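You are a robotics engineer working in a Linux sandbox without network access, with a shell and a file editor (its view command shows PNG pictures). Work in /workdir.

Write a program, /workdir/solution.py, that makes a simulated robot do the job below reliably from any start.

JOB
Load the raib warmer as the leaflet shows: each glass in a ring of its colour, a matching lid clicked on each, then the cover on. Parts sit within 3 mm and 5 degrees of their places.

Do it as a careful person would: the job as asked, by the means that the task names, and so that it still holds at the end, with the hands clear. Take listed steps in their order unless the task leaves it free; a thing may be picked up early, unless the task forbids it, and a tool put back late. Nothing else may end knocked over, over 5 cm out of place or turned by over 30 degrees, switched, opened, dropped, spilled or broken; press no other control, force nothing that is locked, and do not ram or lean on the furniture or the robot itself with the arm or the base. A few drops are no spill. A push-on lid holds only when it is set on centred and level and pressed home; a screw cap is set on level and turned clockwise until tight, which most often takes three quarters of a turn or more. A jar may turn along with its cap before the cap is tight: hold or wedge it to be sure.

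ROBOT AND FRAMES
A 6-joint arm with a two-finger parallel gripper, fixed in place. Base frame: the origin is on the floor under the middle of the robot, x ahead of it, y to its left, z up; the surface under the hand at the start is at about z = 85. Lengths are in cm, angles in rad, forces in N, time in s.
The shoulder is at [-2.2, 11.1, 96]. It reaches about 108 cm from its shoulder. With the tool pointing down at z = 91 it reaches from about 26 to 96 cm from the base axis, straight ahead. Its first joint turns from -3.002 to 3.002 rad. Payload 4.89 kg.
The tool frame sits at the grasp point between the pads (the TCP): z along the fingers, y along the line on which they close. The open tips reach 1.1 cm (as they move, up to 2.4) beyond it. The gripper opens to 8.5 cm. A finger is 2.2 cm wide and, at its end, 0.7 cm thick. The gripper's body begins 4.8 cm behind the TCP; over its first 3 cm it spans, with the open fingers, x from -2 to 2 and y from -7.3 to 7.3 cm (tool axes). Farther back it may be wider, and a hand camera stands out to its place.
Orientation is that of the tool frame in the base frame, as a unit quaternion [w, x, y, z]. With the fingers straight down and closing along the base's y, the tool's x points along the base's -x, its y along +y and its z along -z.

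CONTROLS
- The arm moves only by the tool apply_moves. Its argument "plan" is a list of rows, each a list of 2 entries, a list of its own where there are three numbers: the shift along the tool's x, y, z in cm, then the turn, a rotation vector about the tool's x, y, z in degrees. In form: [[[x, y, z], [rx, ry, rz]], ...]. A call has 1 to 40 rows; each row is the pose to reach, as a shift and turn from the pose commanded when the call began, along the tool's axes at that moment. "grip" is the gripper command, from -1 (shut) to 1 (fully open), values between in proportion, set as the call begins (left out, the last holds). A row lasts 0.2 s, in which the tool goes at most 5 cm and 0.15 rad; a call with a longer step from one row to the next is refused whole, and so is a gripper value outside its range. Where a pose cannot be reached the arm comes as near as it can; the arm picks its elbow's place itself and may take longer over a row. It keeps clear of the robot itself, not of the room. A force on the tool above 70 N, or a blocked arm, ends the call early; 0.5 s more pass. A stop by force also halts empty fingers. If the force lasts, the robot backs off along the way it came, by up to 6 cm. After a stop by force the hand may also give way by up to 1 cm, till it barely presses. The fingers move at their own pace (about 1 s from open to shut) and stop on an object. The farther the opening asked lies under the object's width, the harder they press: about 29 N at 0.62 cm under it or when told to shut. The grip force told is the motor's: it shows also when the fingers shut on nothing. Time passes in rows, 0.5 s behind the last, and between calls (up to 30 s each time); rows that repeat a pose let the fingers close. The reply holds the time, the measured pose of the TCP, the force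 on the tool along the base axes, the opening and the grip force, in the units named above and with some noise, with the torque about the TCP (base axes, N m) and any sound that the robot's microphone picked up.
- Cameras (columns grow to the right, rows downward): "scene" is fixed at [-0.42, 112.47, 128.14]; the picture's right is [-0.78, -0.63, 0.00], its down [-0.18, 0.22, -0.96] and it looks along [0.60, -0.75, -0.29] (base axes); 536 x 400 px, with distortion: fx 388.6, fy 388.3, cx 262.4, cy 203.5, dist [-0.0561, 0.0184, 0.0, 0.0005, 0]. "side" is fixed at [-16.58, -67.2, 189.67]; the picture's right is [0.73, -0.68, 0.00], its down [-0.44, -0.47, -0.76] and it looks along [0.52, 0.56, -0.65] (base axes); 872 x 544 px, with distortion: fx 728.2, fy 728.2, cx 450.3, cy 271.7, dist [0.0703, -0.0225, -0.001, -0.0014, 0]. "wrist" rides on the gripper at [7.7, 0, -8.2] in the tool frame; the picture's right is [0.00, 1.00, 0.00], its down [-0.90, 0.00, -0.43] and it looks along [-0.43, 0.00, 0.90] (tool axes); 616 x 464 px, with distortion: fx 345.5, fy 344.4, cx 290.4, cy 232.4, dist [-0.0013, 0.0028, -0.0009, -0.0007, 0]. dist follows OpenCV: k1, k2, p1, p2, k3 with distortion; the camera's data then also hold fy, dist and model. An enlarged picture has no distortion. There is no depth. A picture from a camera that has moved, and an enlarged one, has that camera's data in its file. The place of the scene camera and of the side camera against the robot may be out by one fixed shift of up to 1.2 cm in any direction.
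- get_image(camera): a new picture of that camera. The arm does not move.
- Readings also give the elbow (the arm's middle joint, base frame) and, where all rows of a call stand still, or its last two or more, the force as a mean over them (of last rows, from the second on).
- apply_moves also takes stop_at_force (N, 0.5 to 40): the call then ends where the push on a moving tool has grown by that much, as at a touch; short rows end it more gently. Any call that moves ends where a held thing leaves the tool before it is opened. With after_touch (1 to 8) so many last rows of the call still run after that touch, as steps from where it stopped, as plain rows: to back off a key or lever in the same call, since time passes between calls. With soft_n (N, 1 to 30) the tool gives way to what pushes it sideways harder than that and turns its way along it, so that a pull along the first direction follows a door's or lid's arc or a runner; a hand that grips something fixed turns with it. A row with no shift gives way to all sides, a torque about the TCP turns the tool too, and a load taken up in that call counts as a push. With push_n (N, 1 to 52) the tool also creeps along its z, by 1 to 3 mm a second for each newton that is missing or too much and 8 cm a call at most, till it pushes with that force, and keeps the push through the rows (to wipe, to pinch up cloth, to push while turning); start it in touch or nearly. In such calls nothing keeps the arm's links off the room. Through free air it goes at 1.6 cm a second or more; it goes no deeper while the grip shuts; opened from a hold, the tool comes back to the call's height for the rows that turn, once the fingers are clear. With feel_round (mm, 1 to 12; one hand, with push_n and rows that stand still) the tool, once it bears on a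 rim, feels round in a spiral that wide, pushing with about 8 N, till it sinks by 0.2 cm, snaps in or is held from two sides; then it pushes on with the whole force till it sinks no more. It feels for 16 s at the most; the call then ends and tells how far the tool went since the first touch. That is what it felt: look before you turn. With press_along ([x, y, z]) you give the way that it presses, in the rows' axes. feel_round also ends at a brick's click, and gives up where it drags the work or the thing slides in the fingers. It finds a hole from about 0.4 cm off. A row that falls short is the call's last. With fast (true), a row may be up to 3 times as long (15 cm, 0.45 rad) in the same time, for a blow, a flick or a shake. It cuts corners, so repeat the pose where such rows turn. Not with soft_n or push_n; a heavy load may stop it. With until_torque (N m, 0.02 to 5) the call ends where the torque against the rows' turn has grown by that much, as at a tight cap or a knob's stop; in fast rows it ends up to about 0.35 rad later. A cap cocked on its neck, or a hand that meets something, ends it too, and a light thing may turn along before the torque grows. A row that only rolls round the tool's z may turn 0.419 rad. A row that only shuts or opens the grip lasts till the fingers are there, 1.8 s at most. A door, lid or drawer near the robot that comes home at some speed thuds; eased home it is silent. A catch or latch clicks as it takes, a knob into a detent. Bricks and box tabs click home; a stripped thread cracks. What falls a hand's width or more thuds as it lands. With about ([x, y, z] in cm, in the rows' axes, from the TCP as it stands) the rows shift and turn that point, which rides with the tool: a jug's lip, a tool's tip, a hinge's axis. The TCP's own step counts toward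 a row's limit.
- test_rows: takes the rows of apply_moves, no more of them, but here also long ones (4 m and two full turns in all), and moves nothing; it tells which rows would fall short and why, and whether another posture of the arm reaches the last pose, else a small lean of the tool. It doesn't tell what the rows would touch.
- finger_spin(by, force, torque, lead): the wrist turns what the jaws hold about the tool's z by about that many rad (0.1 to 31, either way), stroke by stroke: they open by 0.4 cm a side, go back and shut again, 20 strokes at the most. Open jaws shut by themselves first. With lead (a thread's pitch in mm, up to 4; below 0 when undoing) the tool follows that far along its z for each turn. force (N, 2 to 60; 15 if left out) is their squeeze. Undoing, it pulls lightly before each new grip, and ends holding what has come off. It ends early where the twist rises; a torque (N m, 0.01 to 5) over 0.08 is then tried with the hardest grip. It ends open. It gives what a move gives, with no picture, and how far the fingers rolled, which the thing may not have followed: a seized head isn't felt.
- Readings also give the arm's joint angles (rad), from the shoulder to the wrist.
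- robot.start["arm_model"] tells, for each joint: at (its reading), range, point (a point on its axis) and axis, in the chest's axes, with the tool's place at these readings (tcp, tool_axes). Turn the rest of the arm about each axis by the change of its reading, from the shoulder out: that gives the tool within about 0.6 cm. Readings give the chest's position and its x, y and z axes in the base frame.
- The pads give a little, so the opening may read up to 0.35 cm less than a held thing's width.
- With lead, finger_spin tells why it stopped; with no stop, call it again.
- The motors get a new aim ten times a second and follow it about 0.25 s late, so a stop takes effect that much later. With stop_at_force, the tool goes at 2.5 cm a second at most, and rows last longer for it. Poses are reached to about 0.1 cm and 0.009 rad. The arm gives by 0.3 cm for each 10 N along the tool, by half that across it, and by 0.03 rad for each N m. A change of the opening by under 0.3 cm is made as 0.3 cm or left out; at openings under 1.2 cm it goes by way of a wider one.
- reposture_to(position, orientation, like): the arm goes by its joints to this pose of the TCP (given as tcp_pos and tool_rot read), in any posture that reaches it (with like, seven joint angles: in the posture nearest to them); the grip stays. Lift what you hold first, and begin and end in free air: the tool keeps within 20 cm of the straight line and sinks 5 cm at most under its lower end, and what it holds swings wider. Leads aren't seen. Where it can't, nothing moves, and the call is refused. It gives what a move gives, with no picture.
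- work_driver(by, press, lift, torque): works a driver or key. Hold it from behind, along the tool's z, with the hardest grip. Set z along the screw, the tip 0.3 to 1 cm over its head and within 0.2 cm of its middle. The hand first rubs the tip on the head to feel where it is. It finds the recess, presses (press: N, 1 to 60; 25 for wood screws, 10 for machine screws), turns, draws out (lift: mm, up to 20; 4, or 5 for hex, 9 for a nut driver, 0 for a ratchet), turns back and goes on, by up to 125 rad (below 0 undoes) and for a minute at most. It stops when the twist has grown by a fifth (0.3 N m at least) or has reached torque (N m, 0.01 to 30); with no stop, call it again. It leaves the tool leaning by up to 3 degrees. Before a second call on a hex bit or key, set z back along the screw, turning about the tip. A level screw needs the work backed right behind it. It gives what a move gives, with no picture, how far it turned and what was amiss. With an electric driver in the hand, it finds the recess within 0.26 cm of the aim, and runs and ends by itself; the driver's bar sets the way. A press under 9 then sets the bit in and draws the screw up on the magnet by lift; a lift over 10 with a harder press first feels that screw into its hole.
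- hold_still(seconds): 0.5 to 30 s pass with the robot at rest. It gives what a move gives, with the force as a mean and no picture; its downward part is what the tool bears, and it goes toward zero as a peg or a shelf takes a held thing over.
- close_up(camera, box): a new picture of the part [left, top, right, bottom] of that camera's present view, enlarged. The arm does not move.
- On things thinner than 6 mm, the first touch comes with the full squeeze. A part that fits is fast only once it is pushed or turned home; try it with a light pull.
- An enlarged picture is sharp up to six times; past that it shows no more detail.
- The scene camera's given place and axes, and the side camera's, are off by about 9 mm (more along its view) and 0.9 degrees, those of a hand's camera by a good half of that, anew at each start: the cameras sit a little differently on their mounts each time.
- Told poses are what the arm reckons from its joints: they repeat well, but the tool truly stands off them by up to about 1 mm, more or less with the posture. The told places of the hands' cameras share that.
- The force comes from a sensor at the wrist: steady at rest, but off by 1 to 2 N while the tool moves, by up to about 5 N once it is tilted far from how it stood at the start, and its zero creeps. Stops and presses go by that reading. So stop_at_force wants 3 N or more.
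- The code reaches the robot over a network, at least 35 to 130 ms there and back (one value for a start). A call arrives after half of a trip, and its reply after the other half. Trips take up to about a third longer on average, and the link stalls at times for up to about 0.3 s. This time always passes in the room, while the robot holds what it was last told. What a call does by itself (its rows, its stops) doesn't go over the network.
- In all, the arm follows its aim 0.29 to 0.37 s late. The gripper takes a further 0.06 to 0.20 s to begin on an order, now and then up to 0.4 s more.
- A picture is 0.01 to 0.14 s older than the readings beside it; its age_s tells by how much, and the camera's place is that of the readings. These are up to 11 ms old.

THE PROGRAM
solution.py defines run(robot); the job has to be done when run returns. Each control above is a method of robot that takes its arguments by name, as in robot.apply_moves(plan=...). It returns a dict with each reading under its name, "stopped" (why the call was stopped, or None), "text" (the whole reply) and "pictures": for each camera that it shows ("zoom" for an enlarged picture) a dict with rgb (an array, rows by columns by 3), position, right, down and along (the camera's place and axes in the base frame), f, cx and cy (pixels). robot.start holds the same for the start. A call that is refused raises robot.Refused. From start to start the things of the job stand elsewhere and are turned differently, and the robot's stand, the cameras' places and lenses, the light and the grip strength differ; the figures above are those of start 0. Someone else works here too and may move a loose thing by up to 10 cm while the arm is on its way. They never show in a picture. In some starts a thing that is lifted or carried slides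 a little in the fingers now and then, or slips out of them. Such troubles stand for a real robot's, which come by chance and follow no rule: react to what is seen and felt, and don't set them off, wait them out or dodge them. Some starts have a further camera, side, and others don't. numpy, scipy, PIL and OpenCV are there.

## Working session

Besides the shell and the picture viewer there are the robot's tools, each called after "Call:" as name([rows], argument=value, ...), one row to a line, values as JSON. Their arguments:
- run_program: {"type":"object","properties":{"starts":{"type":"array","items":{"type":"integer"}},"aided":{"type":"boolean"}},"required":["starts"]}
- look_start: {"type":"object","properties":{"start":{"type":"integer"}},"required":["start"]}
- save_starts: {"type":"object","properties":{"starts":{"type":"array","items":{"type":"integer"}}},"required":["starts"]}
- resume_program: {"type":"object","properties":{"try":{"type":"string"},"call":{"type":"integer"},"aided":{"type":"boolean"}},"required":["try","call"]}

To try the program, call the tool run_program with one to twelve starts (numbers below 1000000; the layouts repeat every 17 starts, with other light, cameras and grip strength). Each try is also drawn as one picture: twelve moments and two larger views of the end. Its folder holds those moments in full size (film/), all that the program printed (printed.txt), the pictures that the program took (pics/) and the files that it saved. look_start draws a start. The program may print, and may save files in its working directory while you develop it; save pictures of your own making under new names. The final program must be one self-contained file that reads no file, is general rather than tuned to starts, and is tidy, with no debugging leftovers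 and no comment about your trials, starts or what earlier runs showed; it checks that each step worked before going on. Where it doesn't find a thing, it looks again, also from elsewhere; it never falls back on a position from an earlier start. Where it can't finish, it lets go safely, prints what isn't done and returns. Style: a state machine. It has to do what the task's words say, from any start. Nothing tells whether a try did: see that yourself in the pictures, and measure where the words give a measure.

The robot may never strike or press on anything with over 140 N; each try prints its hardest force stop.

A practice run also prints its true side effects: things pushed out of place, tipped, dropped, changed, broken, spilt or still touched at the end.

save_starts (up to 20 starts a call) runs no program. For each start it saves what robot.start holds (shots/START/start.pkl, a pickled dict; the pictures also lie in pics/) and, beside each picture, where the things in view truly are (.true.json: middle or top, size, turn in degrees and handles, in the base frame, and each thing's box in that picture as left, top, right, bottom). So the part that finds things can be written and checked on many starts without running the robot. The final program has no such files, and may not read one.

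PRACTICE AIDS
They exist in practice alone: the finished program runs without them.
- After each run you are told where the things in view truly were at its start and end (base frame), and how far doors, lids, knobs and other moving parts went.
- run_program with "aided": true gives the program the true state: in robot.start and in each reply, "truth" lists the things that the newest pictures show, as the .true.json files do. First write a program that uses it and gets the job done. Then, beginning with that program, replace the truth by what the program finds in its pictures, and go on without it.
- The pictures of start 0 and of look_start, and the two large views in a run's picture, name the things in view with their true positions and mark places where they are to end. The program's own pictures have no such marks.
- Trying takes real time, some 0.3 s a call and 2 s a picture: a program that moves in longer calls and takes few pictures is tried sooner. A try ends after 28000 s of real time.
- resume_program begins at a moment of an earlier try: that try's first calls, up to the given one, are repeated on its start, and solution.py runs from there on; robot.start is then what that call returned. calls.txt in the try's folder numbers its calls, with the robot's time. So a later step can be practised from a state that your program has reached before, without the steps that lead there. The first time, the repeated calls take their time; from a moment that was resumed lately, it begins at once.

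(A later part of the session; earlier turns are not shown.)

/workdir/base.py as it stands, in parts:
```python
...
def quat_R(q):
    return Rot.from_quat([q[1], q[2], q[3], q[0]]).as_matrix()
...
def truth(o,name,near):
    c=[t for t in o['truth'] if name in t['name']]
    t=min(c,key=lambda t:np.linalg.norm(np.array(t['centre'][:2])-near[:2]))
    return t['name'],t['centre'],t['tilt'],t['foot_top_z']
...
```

```bash
cd /workdir && ls runs runs/007_start100 runs/007_start100/pics && cat runs/007_start100/truth.json | head -c 3000 && cat solution.py | tail -60
```

```text
runs:
002_start10
004_start10
005_start10
006_start10
007_start100
007_start101
007_start102
007_start103
007_start104
007_start105
007_start106
007_start107
007_start108
008_start109
008_start110
008_start111
008_start112
008_start113
008_start114
008_start115
008_start116

runs/007_start100:
calls.txt
film
film.png
pics
printed.txt
solution.py
truth.json

runs/007_start100/pics:
000_scene.json
000_scene.png
000_side.json
000_side.png
000_wrist.json
000_wrist.png
005_wrist.json
005_wrist.png
007_wrist.json
007_wrist.png
009_wrist.json
009_wrist.png
012_wrist.json
012_wrist.png
014_wrist.json
014_wrist.png
016_wrist.json
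016_wrist.png
019_wrist.json
019_wrist.png
021_wrist.json
021_wrist.png
023_wrist.json
023_wrist.png
030_wrist.json
030_wrist.png
032_wrist.json
032_wrist.png
035_wrist.json
035_wrist.png
{"tags": ["survey", "survey", "survey", "survey", "survey", "survey", "survey", "survey", "survey", "cal", "cal", "cal"], "truth": [{"name": "raib warmer", "centre": [69.2, 1.5, 88.5], "size": [23.2, 23.2, 4.6], "yaw": -90.0, "tilt": 0, "foot_top_z": [86.2, 90.8]}, {"name": "white raib glass", "centre": [78.3, -43.8, 89.3], "size": [4.6, 4.6, 6.2], "yaw": -109.0, "tilt": 0, "foot_top_z": [86.2, 92.4]}, {"name": "pink raib glass", "centre": [72.2, -18.1, 89.3], "size": [4.6, 4.6, 6.2], "yaw": 163.0, "tilt": 0, "foot_top_z": [86.2, 92.4]}, {"name": "green raib glass", "centre": [80.1, -25.6, 89.3], "size": [4.6, 4.6, 6.2], "yaw": 81.0, "tilt": 0, "foot_top_z": [86.2, 92.4]}, {"name": "pink raib glass", "centre": [62.2, -35.6, 89.3], "size": [4.6, 4.6, 6.2], "yaw": -169.0, "tilt": 0, "foot_top_z": [86.2, 92.4]}, {"name": "green raib glass", "centre": [69.2, -32.0, 89.3], "size": [4.6, 4.6, 6.2], "yaw": -90.0, "tilt": 0, "foot_top_z": [86.2, 92.4]}, {"name": "pink raib glass", "centre": [80.4, -33.2, 89.3], "size": [4.6, 4.6, 6.2], "yaw": -123.0, "tilt": 0, "foot_top_z": [86.2, 92.4]}, {"name": "green raib glass", "centre": [63.6, -42.5, 89.3], "size": [4.6, 4.6, 6.2], "yaw": 3.0, "tilt": 0, "foot_top_z": [86.2, 92.4]}, {"name": "warmer cover", "centre": [69.2, 27.0, 91.2], "size": [21.9, 21.9, 10.1], "yaw": -90.0, "tilt": 0, "foot_top_z": [86.2, 96.3]}, {"name": "white lid", "centre": [66.6, 54.9, 85.6], "size": [5.0, 5.0, 1.3], "yaw": 86.0, "tilt": 0, "foot_top_z": [85.0, 86.3]}, {"name": "pink lid", "centre": [76.3, 46.0, 86.8], "size": [5.0, 5.0, 1.3], "yaw": -164.0, "tilt": 0, "foot_top_z":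 [86.2, 87.5]}, {"name": "green lid", "centre": [64.0, 42.7, 86.8], "size": [5.0, 5.0, 1.3], "yaw": -67.0, "tilt": 0, "foot_top_z": [86.2, 87.5]}, {"name": "pink lid", "centre": [60.3, -26.7, 86.8], "size": [5.0, 5.0, 1.3], "yaw": 132.0, "tilt": 0, "foot_top_z": [86.2, 87.5]}, {"name": "green lid", "centre": [61.0, -16.0, 86.8], "size": [5.0, 5.0, 1.3], "yaw": -90.0, "tilt": 0, "foot_top_z": [86.2, 87.5]}, {"name": "pink lid", "centre": [71.0, -42.1, 86.8], "size": [5.0, 5.0, 1.3], "yaw": -91.0, "tilt": 0, "foot_top_z": [86.2, 87.5]}, {"name": "green lid", "centre": [49.6, -27.0, 85.6], "size": [5.0, 5.0, 1.3], "yaw": -96.0, "tilt": 0, "foot_top_z": [85.0, 86.3]}]}        R = s.R if R is None else R
        rows = s.rows(p, R, step)
        rows += [rows[-1]] * hold
        out = s.r.apply_moves(plan=rows, **kw)
        s.last = out
        if out['stopped']:
            s.p = np.array(out['tcp_pos'], float); s.R = quat_R(out['tool_rot'])
        else:
            s.p = np.array(p, float); s.R = R
        return out
    def grip(s, g):
        s.last = s.r.apply_moves(plan=[[[0, 0, 0], [0, 0, 0]]], grip=g)
        return s.last
def brief(o):
    return {k: v for k, v in o.items() if k not in ('pictures', 'text', 'truth', 'chest axes', 'chest position')}
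LOG=[]
def snap(robot, tag, box=None, cam='wrist'):
    o = robot.get_image(camera=cam) if box is None else robot.close_up(camera=cam, box=box)
    LOG.append((tag, dict(o)))
    return o
def say(tag,o):
    t=o['text'].split('\n')
    extra=[l for l in t if not l.startswith(('clock','tcp_pos','tool_rot','force','ft_t','finger_gap','gripper_f','joint','elbow','chest'))]
    print(tag, o['tcp_pos'], o['tool_rot'], 'F',o['force'],'T',o['ft_torque'],'gap',o['finger_gap'],o['gripper_force'], extra)
def G(gap): return float(np.clip(gap/8.5*2-1,-1,1))
def truth(o,name,near):
    c=[t for t in o['truth'] if name in t['name']]
    t=min(c,key=lambda t:np.linalg.norm(np.array(t['centre'][:2])-near[:2]))
    return t['name'],t['centre'],t['tilt'],t['foot_top_z']
def side_zoom(robot,tag,P,half=14,cam='side'):
    p=robot.start['pictures'][cam]; q=np.array(P)-p['position']; z=q@p['along']
    u=p['cx']+p['f']*(q@p['right'])/z; v=p['cy']+p['f']*(q@p['down'])/z; h=p['f']*half/z
    H,W=p['rgb'].shape[:2]
    return snap(robot,tag,[int(max(0,u-h*1.5)),int(max(0,v-h)),int(min(W,u+h*1.5)),int(min(H,v+h))],cam)
import json
AX=np.array([6.,0])
def polar_go(a,az,rad,z,lean):
    d=a.p[:2]-AX; az0=np.degrees(np.arctan2(d[1],d[0]))
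    n=int(abs(az-az0)//25)+1
    for k in range(1,n+1):
        t=az0+(az-az0)*k/n
        a.go([*(AX+rad*np.array([np.cos(np.radians(t)),np.sin(np.radians(t))])),z],Rz(t)@Ry(lean)@DOWN,step=4.8,hold=1 if k==n else 0)
def view(a, target, yaw, lean, dist):
    R = Rz(yaw) @ Ry(lean) @ DOWN
    cam = R @ np.array([7.7, 0, -8.2]); along = R @ np.array([-0.43, 0, 0.903])
    p = np.array(target) - along * dist - cam
    return a.go(p, R, hold=1)
def run(robot):
    a=Arm(robot); T={}; tags=[]
    def pic(tag):
        o=robot.get_image(camera='wrist'); tags.append(tag)
        for t in o['truth']: T[(t['name'],tuple(t['centre']))]=t
    for az in range(100,-61,-20):
        polar_go(a,az,57,121,10); pic('survey')
    W=[t for t in T.values() if t['name']=='raib warmer'][0]['centre']
    az=np.degrees(np.arctan2(W[1],W[0]-6)); W=np.array([W[0],W[1],90.8])
    polar_go(a,az,57,121,10)
    for yaw,lean,d in ((-90,5,27),(0,-10,30),(90,5,27)):
        view(a,W,az+yaw,lean,d); pic('cal')
    json.dump(dict(tags=tags,truth=list(T.values())),open('truth.json','w'))
```

```bash
cd /workdir && cat > ds.py <<'EOF'
import json, glob, cv2, numpy as np, os
def load(start):
    d=glob.glob(f'runs/00[78]_start{start}')[0]
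    T=json.load(open(d+'/truth.json'))
    pics=[]
    for f in sorted(glob.glob(d+'/pics/*wrist.png')):
        j=json.load(open(f[:-4]+'.json')); j['rgb']=cv2.imread(f)[:,:,::-1].copy(); pics.append(j)
    return pics,T['truth']
EOF
python3 -c "
from ds import *
p,t=load(100); print({k:v for k,v in p[1].items() if k!='rgb'})
ims=[x['rgb'][:,:,::-1] for x in p[:12]]
cv2.imwrite('pics/a.png',cv2.resize(np.vstack([np.hstack(ims[i:i+3]) for i in (0,3,6,9)]),None,fx=.85,fy=.85,interpolation=cv2.INTER_AREA))
"; cat runs/007_start100/pics/000_scene.json
```

```text
{'position': [-2.67, 50.1, 130.4], 'right': [-0.9844, -0.1757, -0.0022], 'down': [-0.1699, 0.9483, 0.268], 'along': [-0.045, 0.2642, -0.9634], 'f': 345.5, 'cx': 290.4, 'cy': 232.4, 'fy': 344.4, 'dist': [-0.0013, 0.0028, -0.0009, -0.0007, 0], 'model': 'radial', 'age_s': 0.025}
{"position": [6.62, 99.69, 128.39], "right": [-0.7697, -0.6384, 0.0], "down": [-0.1869, 0.2253, -0.9562], "along": [0.6105, -0.736, -0.2927], "f": 407.4, "cx": 262.4, "cy": 203.5, "fy": 407.1, "dist": [-0.0561, 0.0184, 0.0, 0.0005, 0], "model": "radial", "age_s": 0.035}
```

View /workdir/pics/a.png

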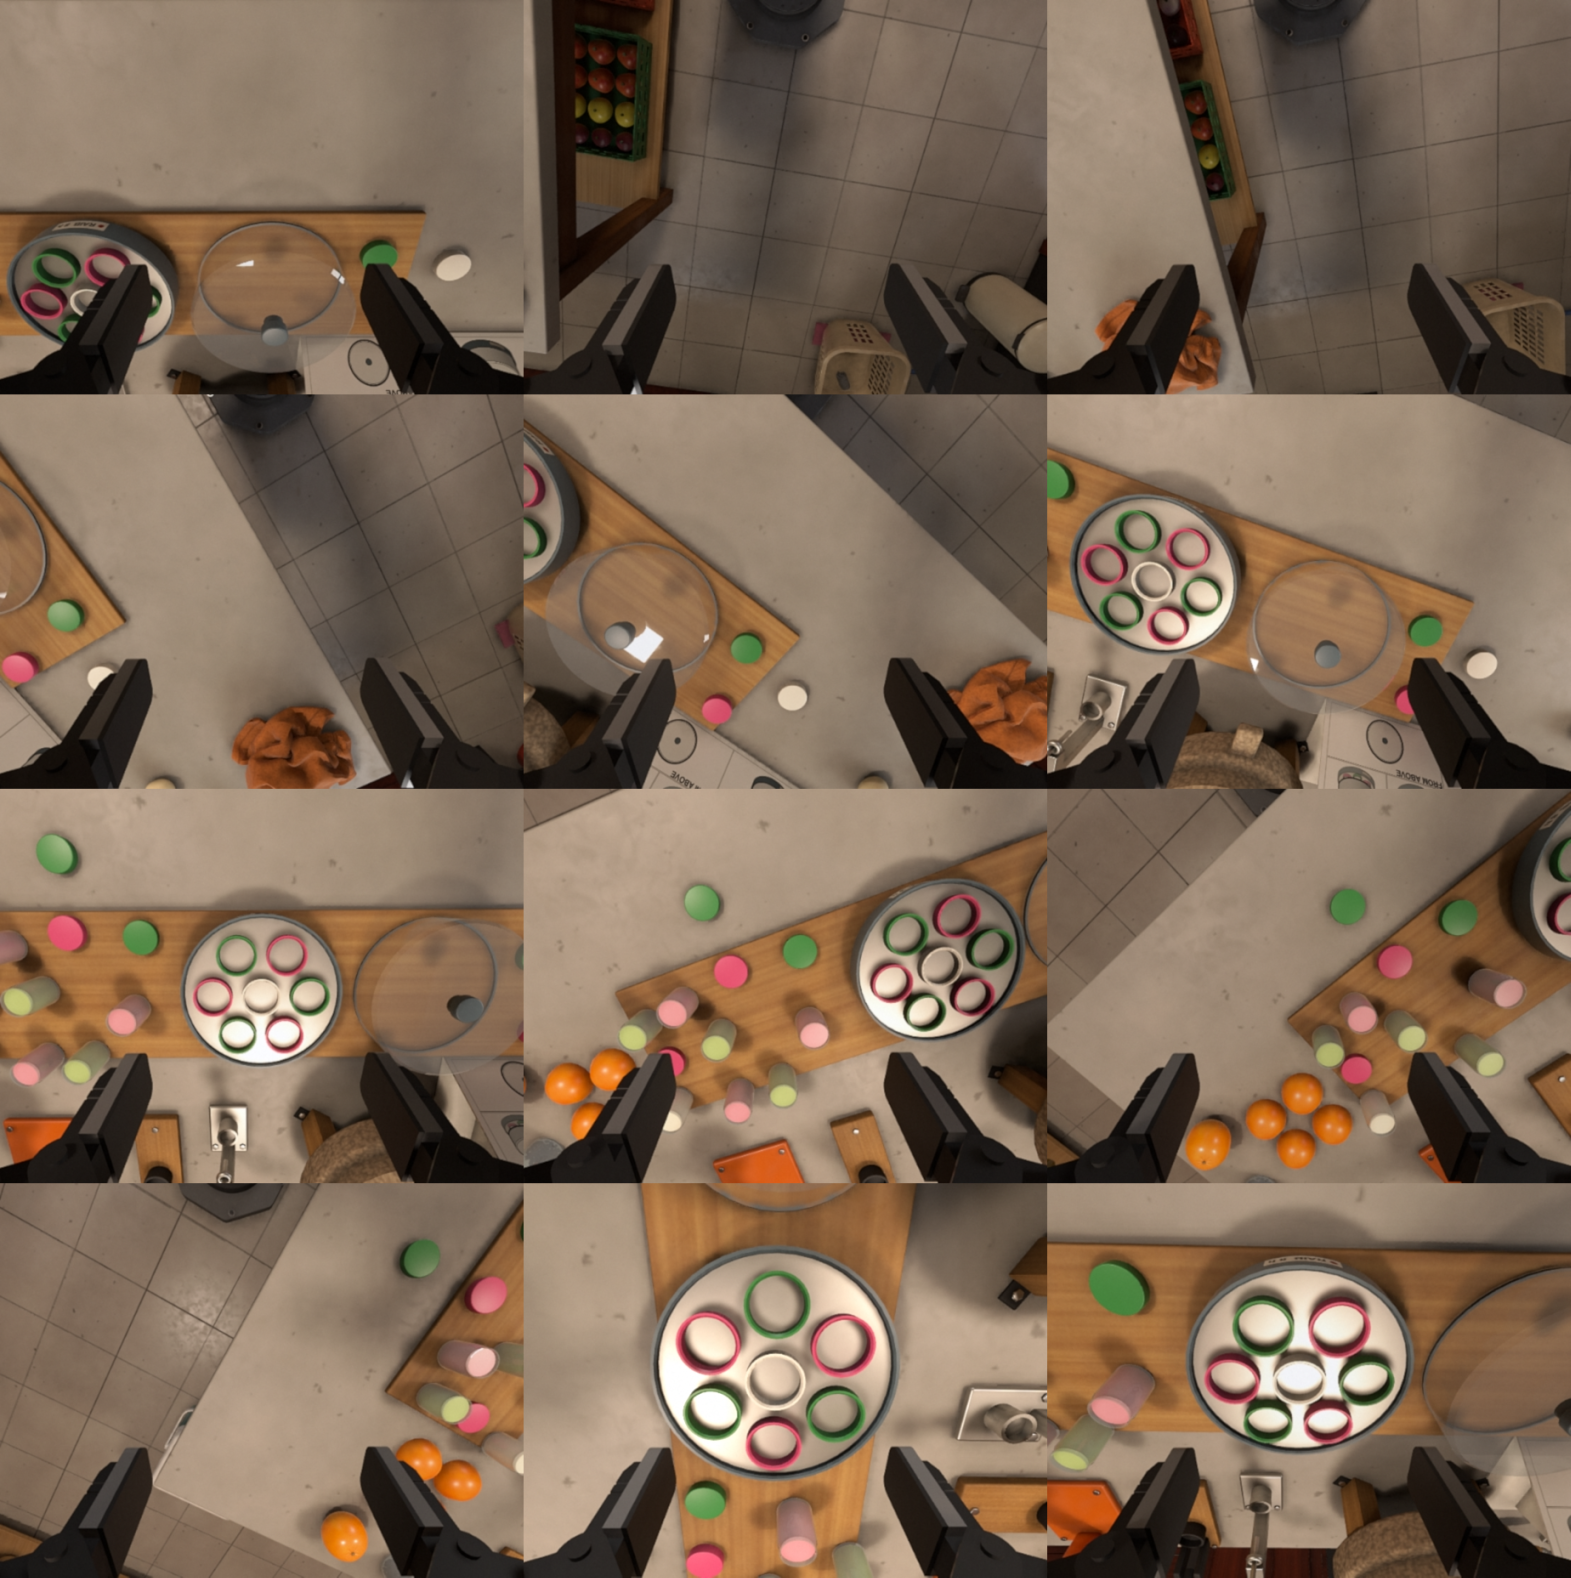

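```bash
cd /workdir && python3 -c "
from ds import *
ims=[]
for s in range(101,117):
    p,t=load(s); ims.append(p[11]['rgb'][:,:,::-1])
cv2.imwrite('pics/a.png',cv2.resize(np.vstack([np.hstack(ims[i:i+4]) for i in (0,4,8,12)]),None,fx=.75,fy=.75,interpolation=cv2.INTER_AREA))
"
```

```text
(no output)
```

View /workdir/pics/a.png

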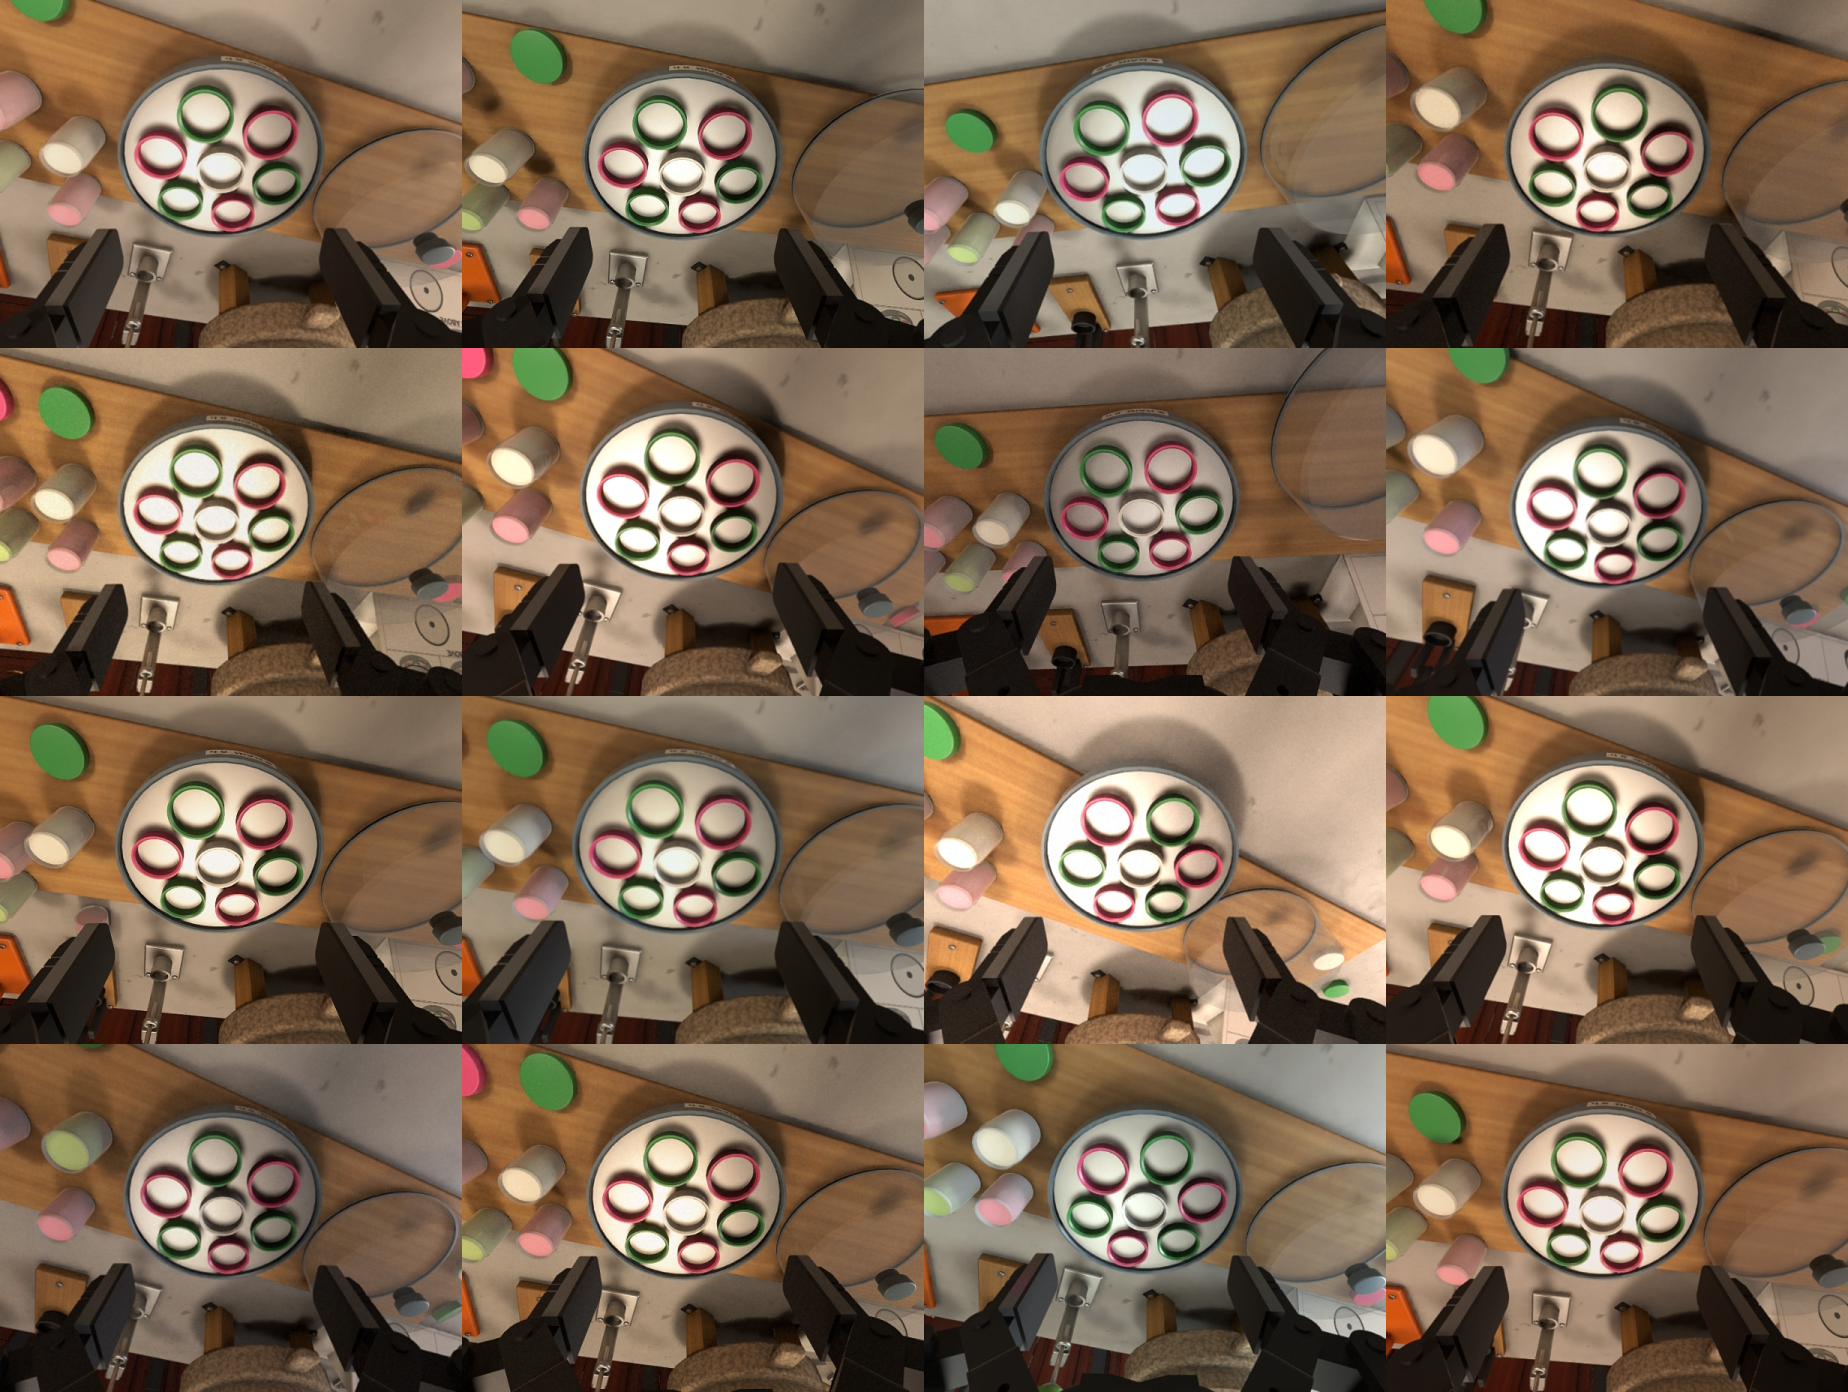

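```bash
cd /workdir && cat > t1.py <<'EOF'
import pickle,glob,numpy as np
from base import quat_R
np.set_printoptions(precision=2,suppress=True,linewidth=200)
for f in sorted(glob.glob('shots/*/start.pkl'),key=lambda s:int(s.split('/')[1])):
    s=pickle.load(open(f,'rb')); p=s['pictures']['wrist']; R=quat_R(s['tool_rot'])
    print(f.split('/')[1], R.T@(np.array(p['position'])-s['tcp_pos']), R.T@np.array(p['along']), R.T@np.array(p['right']), p['f'],p['cx'],p['cy'],p['rgb'].shape[:2], s['tcp_pos'], list(s['pictures']), np.array(s['chest position']))
print(s['arm_model'])
EOF
python3 t1.py
```

```text
0 [ 7.68 -0.12 -8.12] [-0.43  0.    0.9 ] [ 0.  1. -0.] 345.5 290.4 232.4 (464, 616) [37.05, 39.67, 120.7] ['scene', 'wrist', 'side'] [ 0.    0.   95.99]
1 [ 7.78  0.09 -8.13] [-0.43  0.    0.9 ] [0. 1. 0.] 345.5 290.4 232.4 (464, 616) [54.58, 12.77, 117.76] ['scene', 'wrist', 'side'] [-0.01 -0.01 96.  ]
2 [ 7.65 -0.02 -8.13] [-0.43  0.    0.9 ] [0. 1. 0.] 345.5 290.4 232.4 (464, 616) [39.24, 26.53, 121.05] ['scene', 'wrist', 'side'] [-0.01  0.01 95.99]
3 [ 7.75 -0.05 -8.16] [-0.43  0.    0.9 ] [ 0.  1. -0.] 345.5 290.4 232.4 (464, 616) [41.15, -32.98, 118.93] ['scene', 'wrist', 'side'] [ 0.01  0.02 96.01]
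4 [ 7.68  0.12 -8.14] [-0.43 -0.    0.9 ] [-0.  1.  0.] 345.5 290.4 232.4 (464, 616) [32.31, 31.01, 114.02] ['scene', 'wrist', 'side'] [ 0.    0.02 95.98]
5 [ 7.62 -0.09 -7.96] [-0.43 -0.    0.9 ] [-0.  1.  0.] 345.5 290.4 232.4 (464, 616) [51.62, -14.66, 119.66] ['scene', 'wrist', 'side'] [ 0.01  0.02 96.  ]
6 [ 7.67  0.08 -8.1 ] [-0.43  0.    0.9 ] [-0.  1. -0.] 345.5 290.4 232.4 (464, 616) [29.3, 39.85, 116.89] ['scene', 'wrist', 'side'] [ 0.01  0.01 96.01]
7 [ 7.76 -0.05 -8.09] [-0.43  0.    0.9 ] [-0.  1. -0.] 345.5 290.4 232.4 (464, 616) [49.98, 19.18, 120.66] ['scene', 'wrist', 'side'] [-0.   -0.01 96.  ]
8 [ 7.69 -0.09 -8.12] [-0.43 -0.    0.9 ] [-0.  1.  0.] 345.5 290.4 232.4 (464, 616) [50.03, -25.3, 118.83] ['scene', 'wrist', 'side'] [-0.01 -0.   95.99]
9 [ 7.63 -0.08 -8.15] [-0.43  0.    0.9 ] [ 0.  1. -0.] 345.5 290.4 232.4 (464, 616) [42.97, 20.0, 119.09] ['scene', 'wrist', 'side'] [ 0.01  0.   95.99]
10 [ 7.73  0.08 -8.14] [-0.43  0.    0.9 ] [ 0.  1. -0.] 345.5 290.4 232.4 (464, 616) [45.98, 26.75, 120.7] ['scene', 'wrist', 'side'] [ 0.01 -0.01 96.01]
11 [ 7.72  0.1  -8.13] [-0.43  0.    0.9 ] [-0.  1. -0.] 345.5 290.4 232.4 (464, 616) [42.75, 36.39, 116.99] ['scene', 'wrist', 'side'] [-0.01  0.01 95.98]
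12 [ 7.63  0.11 -8.15] [-0.43 -0.    0.9 ] [0. 1. 0.] 345.5 290.4 232.4 (464, 616) [53.3, -17.41, 119.12] ['scene', 'wrist', 'side'] [ 0.01 -0.01 95.99]
13 [ 7.75  0.06 -8.16] [-0.43  0.    0.9 ] [0. 1. 0.] 345.5 290.4 232.4 (464, 616) [27.48, 35.78, 121.96] ['scene', 'wrist', 'side'] [-0.01  0.   96.  ]
14 [ 7.71  0.08 -8.14] [-0.43 -0.    0.9 ] [-0.  1. -0.] 345.5 290.4 232.4 (464, 616) [40.95, -29.35, 113.31] ['scene', 'wrist', 'side'] [-0.    0.02 95.98]
15 [ 7.6   0.05 -8.14] [-0.43 -0.    0.9 ] [-0.  1. -0.] 345.5 290.4 232.4 (464, 616) [44.19, 8.61, 121.63] ['scene', 'wrist', 'side'] [-0.01  0.   96.  ]
16 [ 7.62  0.07 -8.11] [-0.43 -0.    0.9 ] [-0.  1.  0.] 345.5 290.4 232.4 (464, 616) [54.95, 10.98, 117.66] ['scene', 'wrist', 'side'] [-0.01 -0.01 95.99]
17 [ 7.76  0.03 -8.14] [-0.43 -0.    0.9 ] [-0.  1.  0.] 345.5 290.4 232.4 (464, 616) [54.75, 11.82, 111.58] ['scene', 'wrist', 'side'] [ 0.01 -0.01 95.99]
19 [ 7.78 -0.05 -8.15] [-0.43  0.    0.9 ] [ 0.  1. -0.] 345.5 290.4 232.4 (464, 616) [47.78, -1.93, 118.13] ['scene', 'wrist', 'side'] [ 0.    0.01 95.99]
22 [ 7.71 -0.12 -8.13] [-0.43 -0.    0.9 ] [-0.  1.  0.] 345.5 290.4 232.4 (464, 616) [29.06, 42.18, 116.3] ['scene', 'wrist', 'side'] [-0.01 -0.01 96.02]
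34 [ 7.78  0.01 -8.12] [-0.43  0.    0.9 ] [-0.  1. -0.] 345.5 290.4 232.4 (464, 616) [48.54, 8.69, 117.57] ['scene', 'wrist', 'side'] [-0.02  0.01 96.  ]
1000 [ 7.76 -0.03 -8.11] [-0.43 -0.    0.9 ] [0. 1. 0.] 345.5 290.4 232.4 (464, 616) [47.37, -30.06, 117.8] ['scene', 'wrist', 'side'] [-0.01  0.01 96.01]
1001 [ 7.68  0.11 -8.12] [-0.43  0.    0.9 ] [-0.  1. -0.] 345.5 290.4 232.4 (464, 616) [61.2, -7.85, 116.53] ['scene', 'wrist', 'side'] [-0.    0.03 96.  ]
1002 [ 7.67  0.06 -8.11] [-0.43 -0.    0.9 ] [0. 1. 0.] 345.5 290.4 232.4 (464, 616) [46.91, 13.6, 112.04] ['scene', 'wrist', 'side'] [-0.01 -0.01 96.  ]
1003 [ 7.76  0.03 -8.18] [-0.43 -0.    0.9 ] [-0.  1.  0.] 345.5 290.4 232.4 (464, 616) [58.43, 0.49, 112.62] ['scene', 'wrist', 'side'] [-0.01  0.03 96.02]
50004 [ 7.72 -0.1  -8.13] [-0.43  0.    0.9 ] [-0.  1. -0.] 345.5 290.4 232.4 (464, 616) [49.89, -25.61, 117.09] ['scene', 'wrist', 'side'] [-0. -0. 96.]
50005 [ 7.63  0.07 -8.15] [-0.43 -0.    0.9 ] [-0.  1.  0.] 345.5 290.4 232.4 (464, 616) [41.73, -37.38, 116.72] ['scene', 'wrist', 'side'] [ 0.01  0.   96.  ]
50006 [ 7.58 -0.06 -8.11] [-0.43  0.    0.9 ] [-0.  1. -0.] 345.5 290.4 232.4 (464, 616) [35.99, 26.41, 115.21] ['scene', 'wrist', 'side'] [-0.01  0.01 96.02]
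50007 [ 7.66 -0.09 -8.14] [-0.43 -0.    0.9 ] [-0.  1.  0.] 345.5 290.4 232.4 (464, 616) [59.43, -14.22, 115.69] ['scene', 'wrist', 'side'] [ 0. -0. 96.]
{'at': [-0.50457, 0.10472, 0.0, 1.42524, 1.53205, 1.57254, -0.50405], 'range': [[-2.96706, 2.96706], [-1.65806, 1.95477], [0.0, 0.0], [0.03491, 2.86234], [-1.15192, 4.76475], [-2.96706, 2.96706], [-3.05433, 3.05433]], 'point': [[6.0, 0.0, 0.0], [12.67, 12.08, 0.0], [12.67, 12.08, 0.0], [10.23, -1.53, 42.27], [44.51, -20.47, 43.87], [50.65, -9.35, 43.87], [59.42, -14.21, 33.89]], 'axis': [[0.0, 0.0, 1.0], [0.4834, 0.8754, 0.0], [0.0, 0.0, 0.0], [0.4834, 0.8754, 0.0], [-0.4834, -0.8754, 0.0], [-0.8754, 0.4834, -0.0022], [0.0011, -0.0026, -1.0]], 'slides': [False, False, False, False, False, False, False], 'tcp': [59.43, -14.25, 19.69], 'tool_axes': [[-1.0, 0.0005, -0.0011], [0.0005, 1.0, -0.0026], [0.0011, -0.0026, -1.0]]}
```

```bash
cd /workdir && cat mont.py && python3 -c "
import pickle
for r in ('004','005'):
    L=pickle.load(open(f'runs/{r}_start10/log.pkl','rb'))
    print(r,[(i,t,list(o['pictures'])[0]) for i,(t,o) in enumerate(L)])
print(L[0][1].keys())
"; head -c 2500 runs/005_start10/printed.txt
```

```text
import pickle, cv2, numpy as np, sys, glob
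d=glob.glob(f'/workdir/runs/{sys.argv[1]}_*')[0]
L=pickle.load(open(d+'/log.pkl','rb'))
if len(sys.argv)==2: print(list(enumerate(t for t,_ in L))); sys.exit()
idx=[int(a) for a in sys.argv[2:]]
def pad(i,t):
    s=min(616/i.shape[1],464/i.shape[0]); i=cv2.resize(i,None,fx=s,fy=s,interpolation=cv2.INTER_AREA) if s<1 else i
    o=np.zeros((464,616,3),np.uint8); o[:i.shape[0],:i.shape[1]]=i[:464,:616]; cv2.putText(o,t,(5,20),0,0.6,(0,255,255),1); return o
ims=[pad(np.ascontiguousarray(list(L[k][1]['pictures'].values())[0]['rgb'][:,:,::-1]),f'{k} {L[k][0]}') for k in idx]
n=3 if len(ims)>4 else 2
while len(ims)%n: ims.append(ims[0]*0)
cv2.imwrite('/workdir/pics/a.png',np.vstack([np.hstack(ims[k:k+n]) for k in range(0,len(ims),n)]))
004 [(0, 'warmer', 'wrist'), (1, 'warmer', 'wrist'), (2, 'warmer', 'wrist'), (3, 'warmer', 'wrist'), (4, 'warmer', 'wrist'), (5, 'warmer', 'wrist'), (6, 'warmer', 'wrist'), (7, 'warmer', 'wrist'), (8, 'warmer', 'wrist'), (9, 'wz', 'zoom'), (10, 'wz', 'zoom'), (11, 'lying', 'wrist'), (12, 'lyingz', 'zoom'), (13, 'lying', 'wrist'), (14, 'lyingz', 'zoom'), (15, 'press', 'wrist'), (16, 'press', 'wrist'), (17, 'lids', 'wrist'), (18, 'lids', 'wrist'), (19, 'grip1.0', 'wrist'), (20, 'grip0.6', 'wrist'), (21, 'grip0.3', 'wrist'), (22, 'grip0.1', 'wrist'), (23, 'grip-0.4', 'wrist'), (24, 'grip-1.0', 'wrist')]
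005 [(0, 'pre', 'wrist'), (1, 'held', 'wrist'), (2, 'over', 'wrist'), (3, 'side', 'zoom'), (4, 'after', 'wrist'), (5, 'pre', 'wrist'), (6, 'held', 'wrist'), (7, 'over', 'wrist'), (8, 'side', 'zoom'), (9, 'after', 'wrist'), (10, 'pre', 'wrist'), (11, 'held', 'wrist'), (12, 'over', 'wrist'), (13, 'side', 'zoom'), (14, 'after', 'wrist'), (15, 'pre', 'wrist'), (16, 'held', 'wrist'), (17, 'over', 'wrist'), (18, 'touch', 'wrist'), (19, 'side', 'zoom'), (20, 'pushed', 'wrist'), (21, 'after', 'wrist'), (22, 'pre', 'wrist'), (23, 'held', 'wrist'), (24, 'over', 'wrist'), (25, 'touch', 'wrist'), (26, 'side', 'zoom'), (27, 'pushed', 'wrist'), (28, 'after', 'wrist'), (29, 'precover', 'wrist'), (30, 'precover', 'wrist'), (31, 'side', 'zoom'), (32, 'held', 'wrist'), (33, 'over', 'wrist'), (34, 'over', 'wrist'), (35, 'after', 'wrist'), (36, 'side', 'zoom')]
dict_keys(['stopped', 'text', 'taken', 'truth', 'pictures'])
down [70.47, 5.44, 91.43] [0.0, -0.383, 0.924, 0.0] F [0.0, -0.3, -0.2] T [0.08, -0.03, 0.01] gap 6.44 0.0 []
grip [70.47, 5.44, 91.45] [0.0, -0.383, 0.924, 0.0] F [-0.5, -0.3, 2.2] T [0.1, -0.04, 0.0] gap 4.52 32.4 ['mean force: [-0.21, -0.29, 1.18]']
in [69.21, 21.51, 95.14] [0.0, -0.258, 0.966, -0.001] F [0.3, -0.3, -0.1] T [0.11, 0.0, 0.02] gap 4.52 32.5 ["stopped in row 9: the force on the tool changed by as much as was asked; the commanded pose now lies on the row's line, as far along as the tool got"]
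open [69.21, 21.51, 95.14] [0.0, -0.258, 0.966, -0.001] F [0.2, -0.3, -0.2] T [0.07, 0.01, 0.02] gap 5.64 0.1 ['mean force: [0.17, -0.31, -0.15]']
('white raib glass', [69.2, 21.5, 92.5], 0, [89.4, 95.6])
down [69.24, -4.02, 91.32] [0.0, -0.381, 0.925, 0.002] F [0.0, -0.2, 0.1] T [0.06, -0.01, 0.03] gap 6.44 0.0 []
grip [69.24, -4.01, 91.36] [0.0, -0.383, 0.924, 0.001] F [0.4, -0.1, 0.0] T [0.02, 0.03, 0.02] gap 4.6 32.3 ['mean force: [0.21, -0.13, 0.07]']
in [69.19, 14.54, 94.54] [0.0, -0.002, 1.0, 0.002] F [0.2, 0.0, 0.2] T [0.01, 0.0, 0.0] gap 4.6 32.1 ["stopped in row 11: the force on the tool changed by as much as was asked; the commanded pose now lies on the row's line, as far along as the tool got"]
open [69.19, 14.54, 94.55] [0.0, -0.002, 1.0, 0.002] F [0.4, -0.1, 0.0] T [0.03, 0.05, 0.01] gap 5.6 0.0 ['mean force: [0.29, 0.02, 0.04]']
('pink raib glass', [69.1, 14.5, 92.5], 0, [89.4, 95.6])
down [69.14, -11.99, 91.44] [0.0, -0.382, 0.924, -0.002] F [0.1, -0.1, 0.0] T [0.05, -0.02, 0.03] gap 6.4 0.1 []
grip [69.14, -11.99, 91.46] [0.001, -0.382, 0.924, -0.001] F [0.3, -0.3, 0.0] T [0.07, 0.03, 0.03] gap 4.6 31.9 ['mean force: [0.13, -0.23, 0.15]']
in [63.18, 18.02, 94.67] [0.0, -0.258, 0.966, -0.001] F [0.8, 0.4, 0.0] T [-0.04, 0.04, 0.02] gap 4.6 32.3 ["stopped in row 11: the force on the tool changed by as much as was asked; the commanded pose now lies on the row's line, as far along as the tool got"]
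open [63.18, 18.02, 94.67] [0.0, -0.258, 0.966, -0.001] F [0.1, -0.1, 0.0] T [0.06, 0.01, 0.01] gap 5.6 0.0 ['mean force: [0.39, 0.18, 0.06]']
('green raib glass', [63.2, 18.0, 92.5], 0, [89.4, 95.6])
down [70.47, -18.99, 88.51] [-0.001, 0.0, 1.0, 0.002] F [0.2, -0.3, 0.1] T [0.04, 0.04, 0.0] gap 6.19 0.1 []
grip [70.47, -18.99, 88.52] [0.0, 0.0, 1.0, 0.002] F [0.1, -0.2, 0.1] T [0.04, 0.02, 0.01] gap 4.96 31.7 ['mean force: [0.12, -0.16, 0.11]']
('pink lid', [69.3, 14.5, 96.8], 0, [96.1, 97.5])
touch [69.23, 14.55, 97.76] [-0.001, 0.0, 1.0, 0.0
```

```bash
cd /workdir && python3 mont.py 005 0 1 4 5 7 14 15 17 21 && cp pics/a.png pics/b.png && python3 mont.py 004 11 12 13 14 17 18 15 16 24
```

```text
(no output)
```

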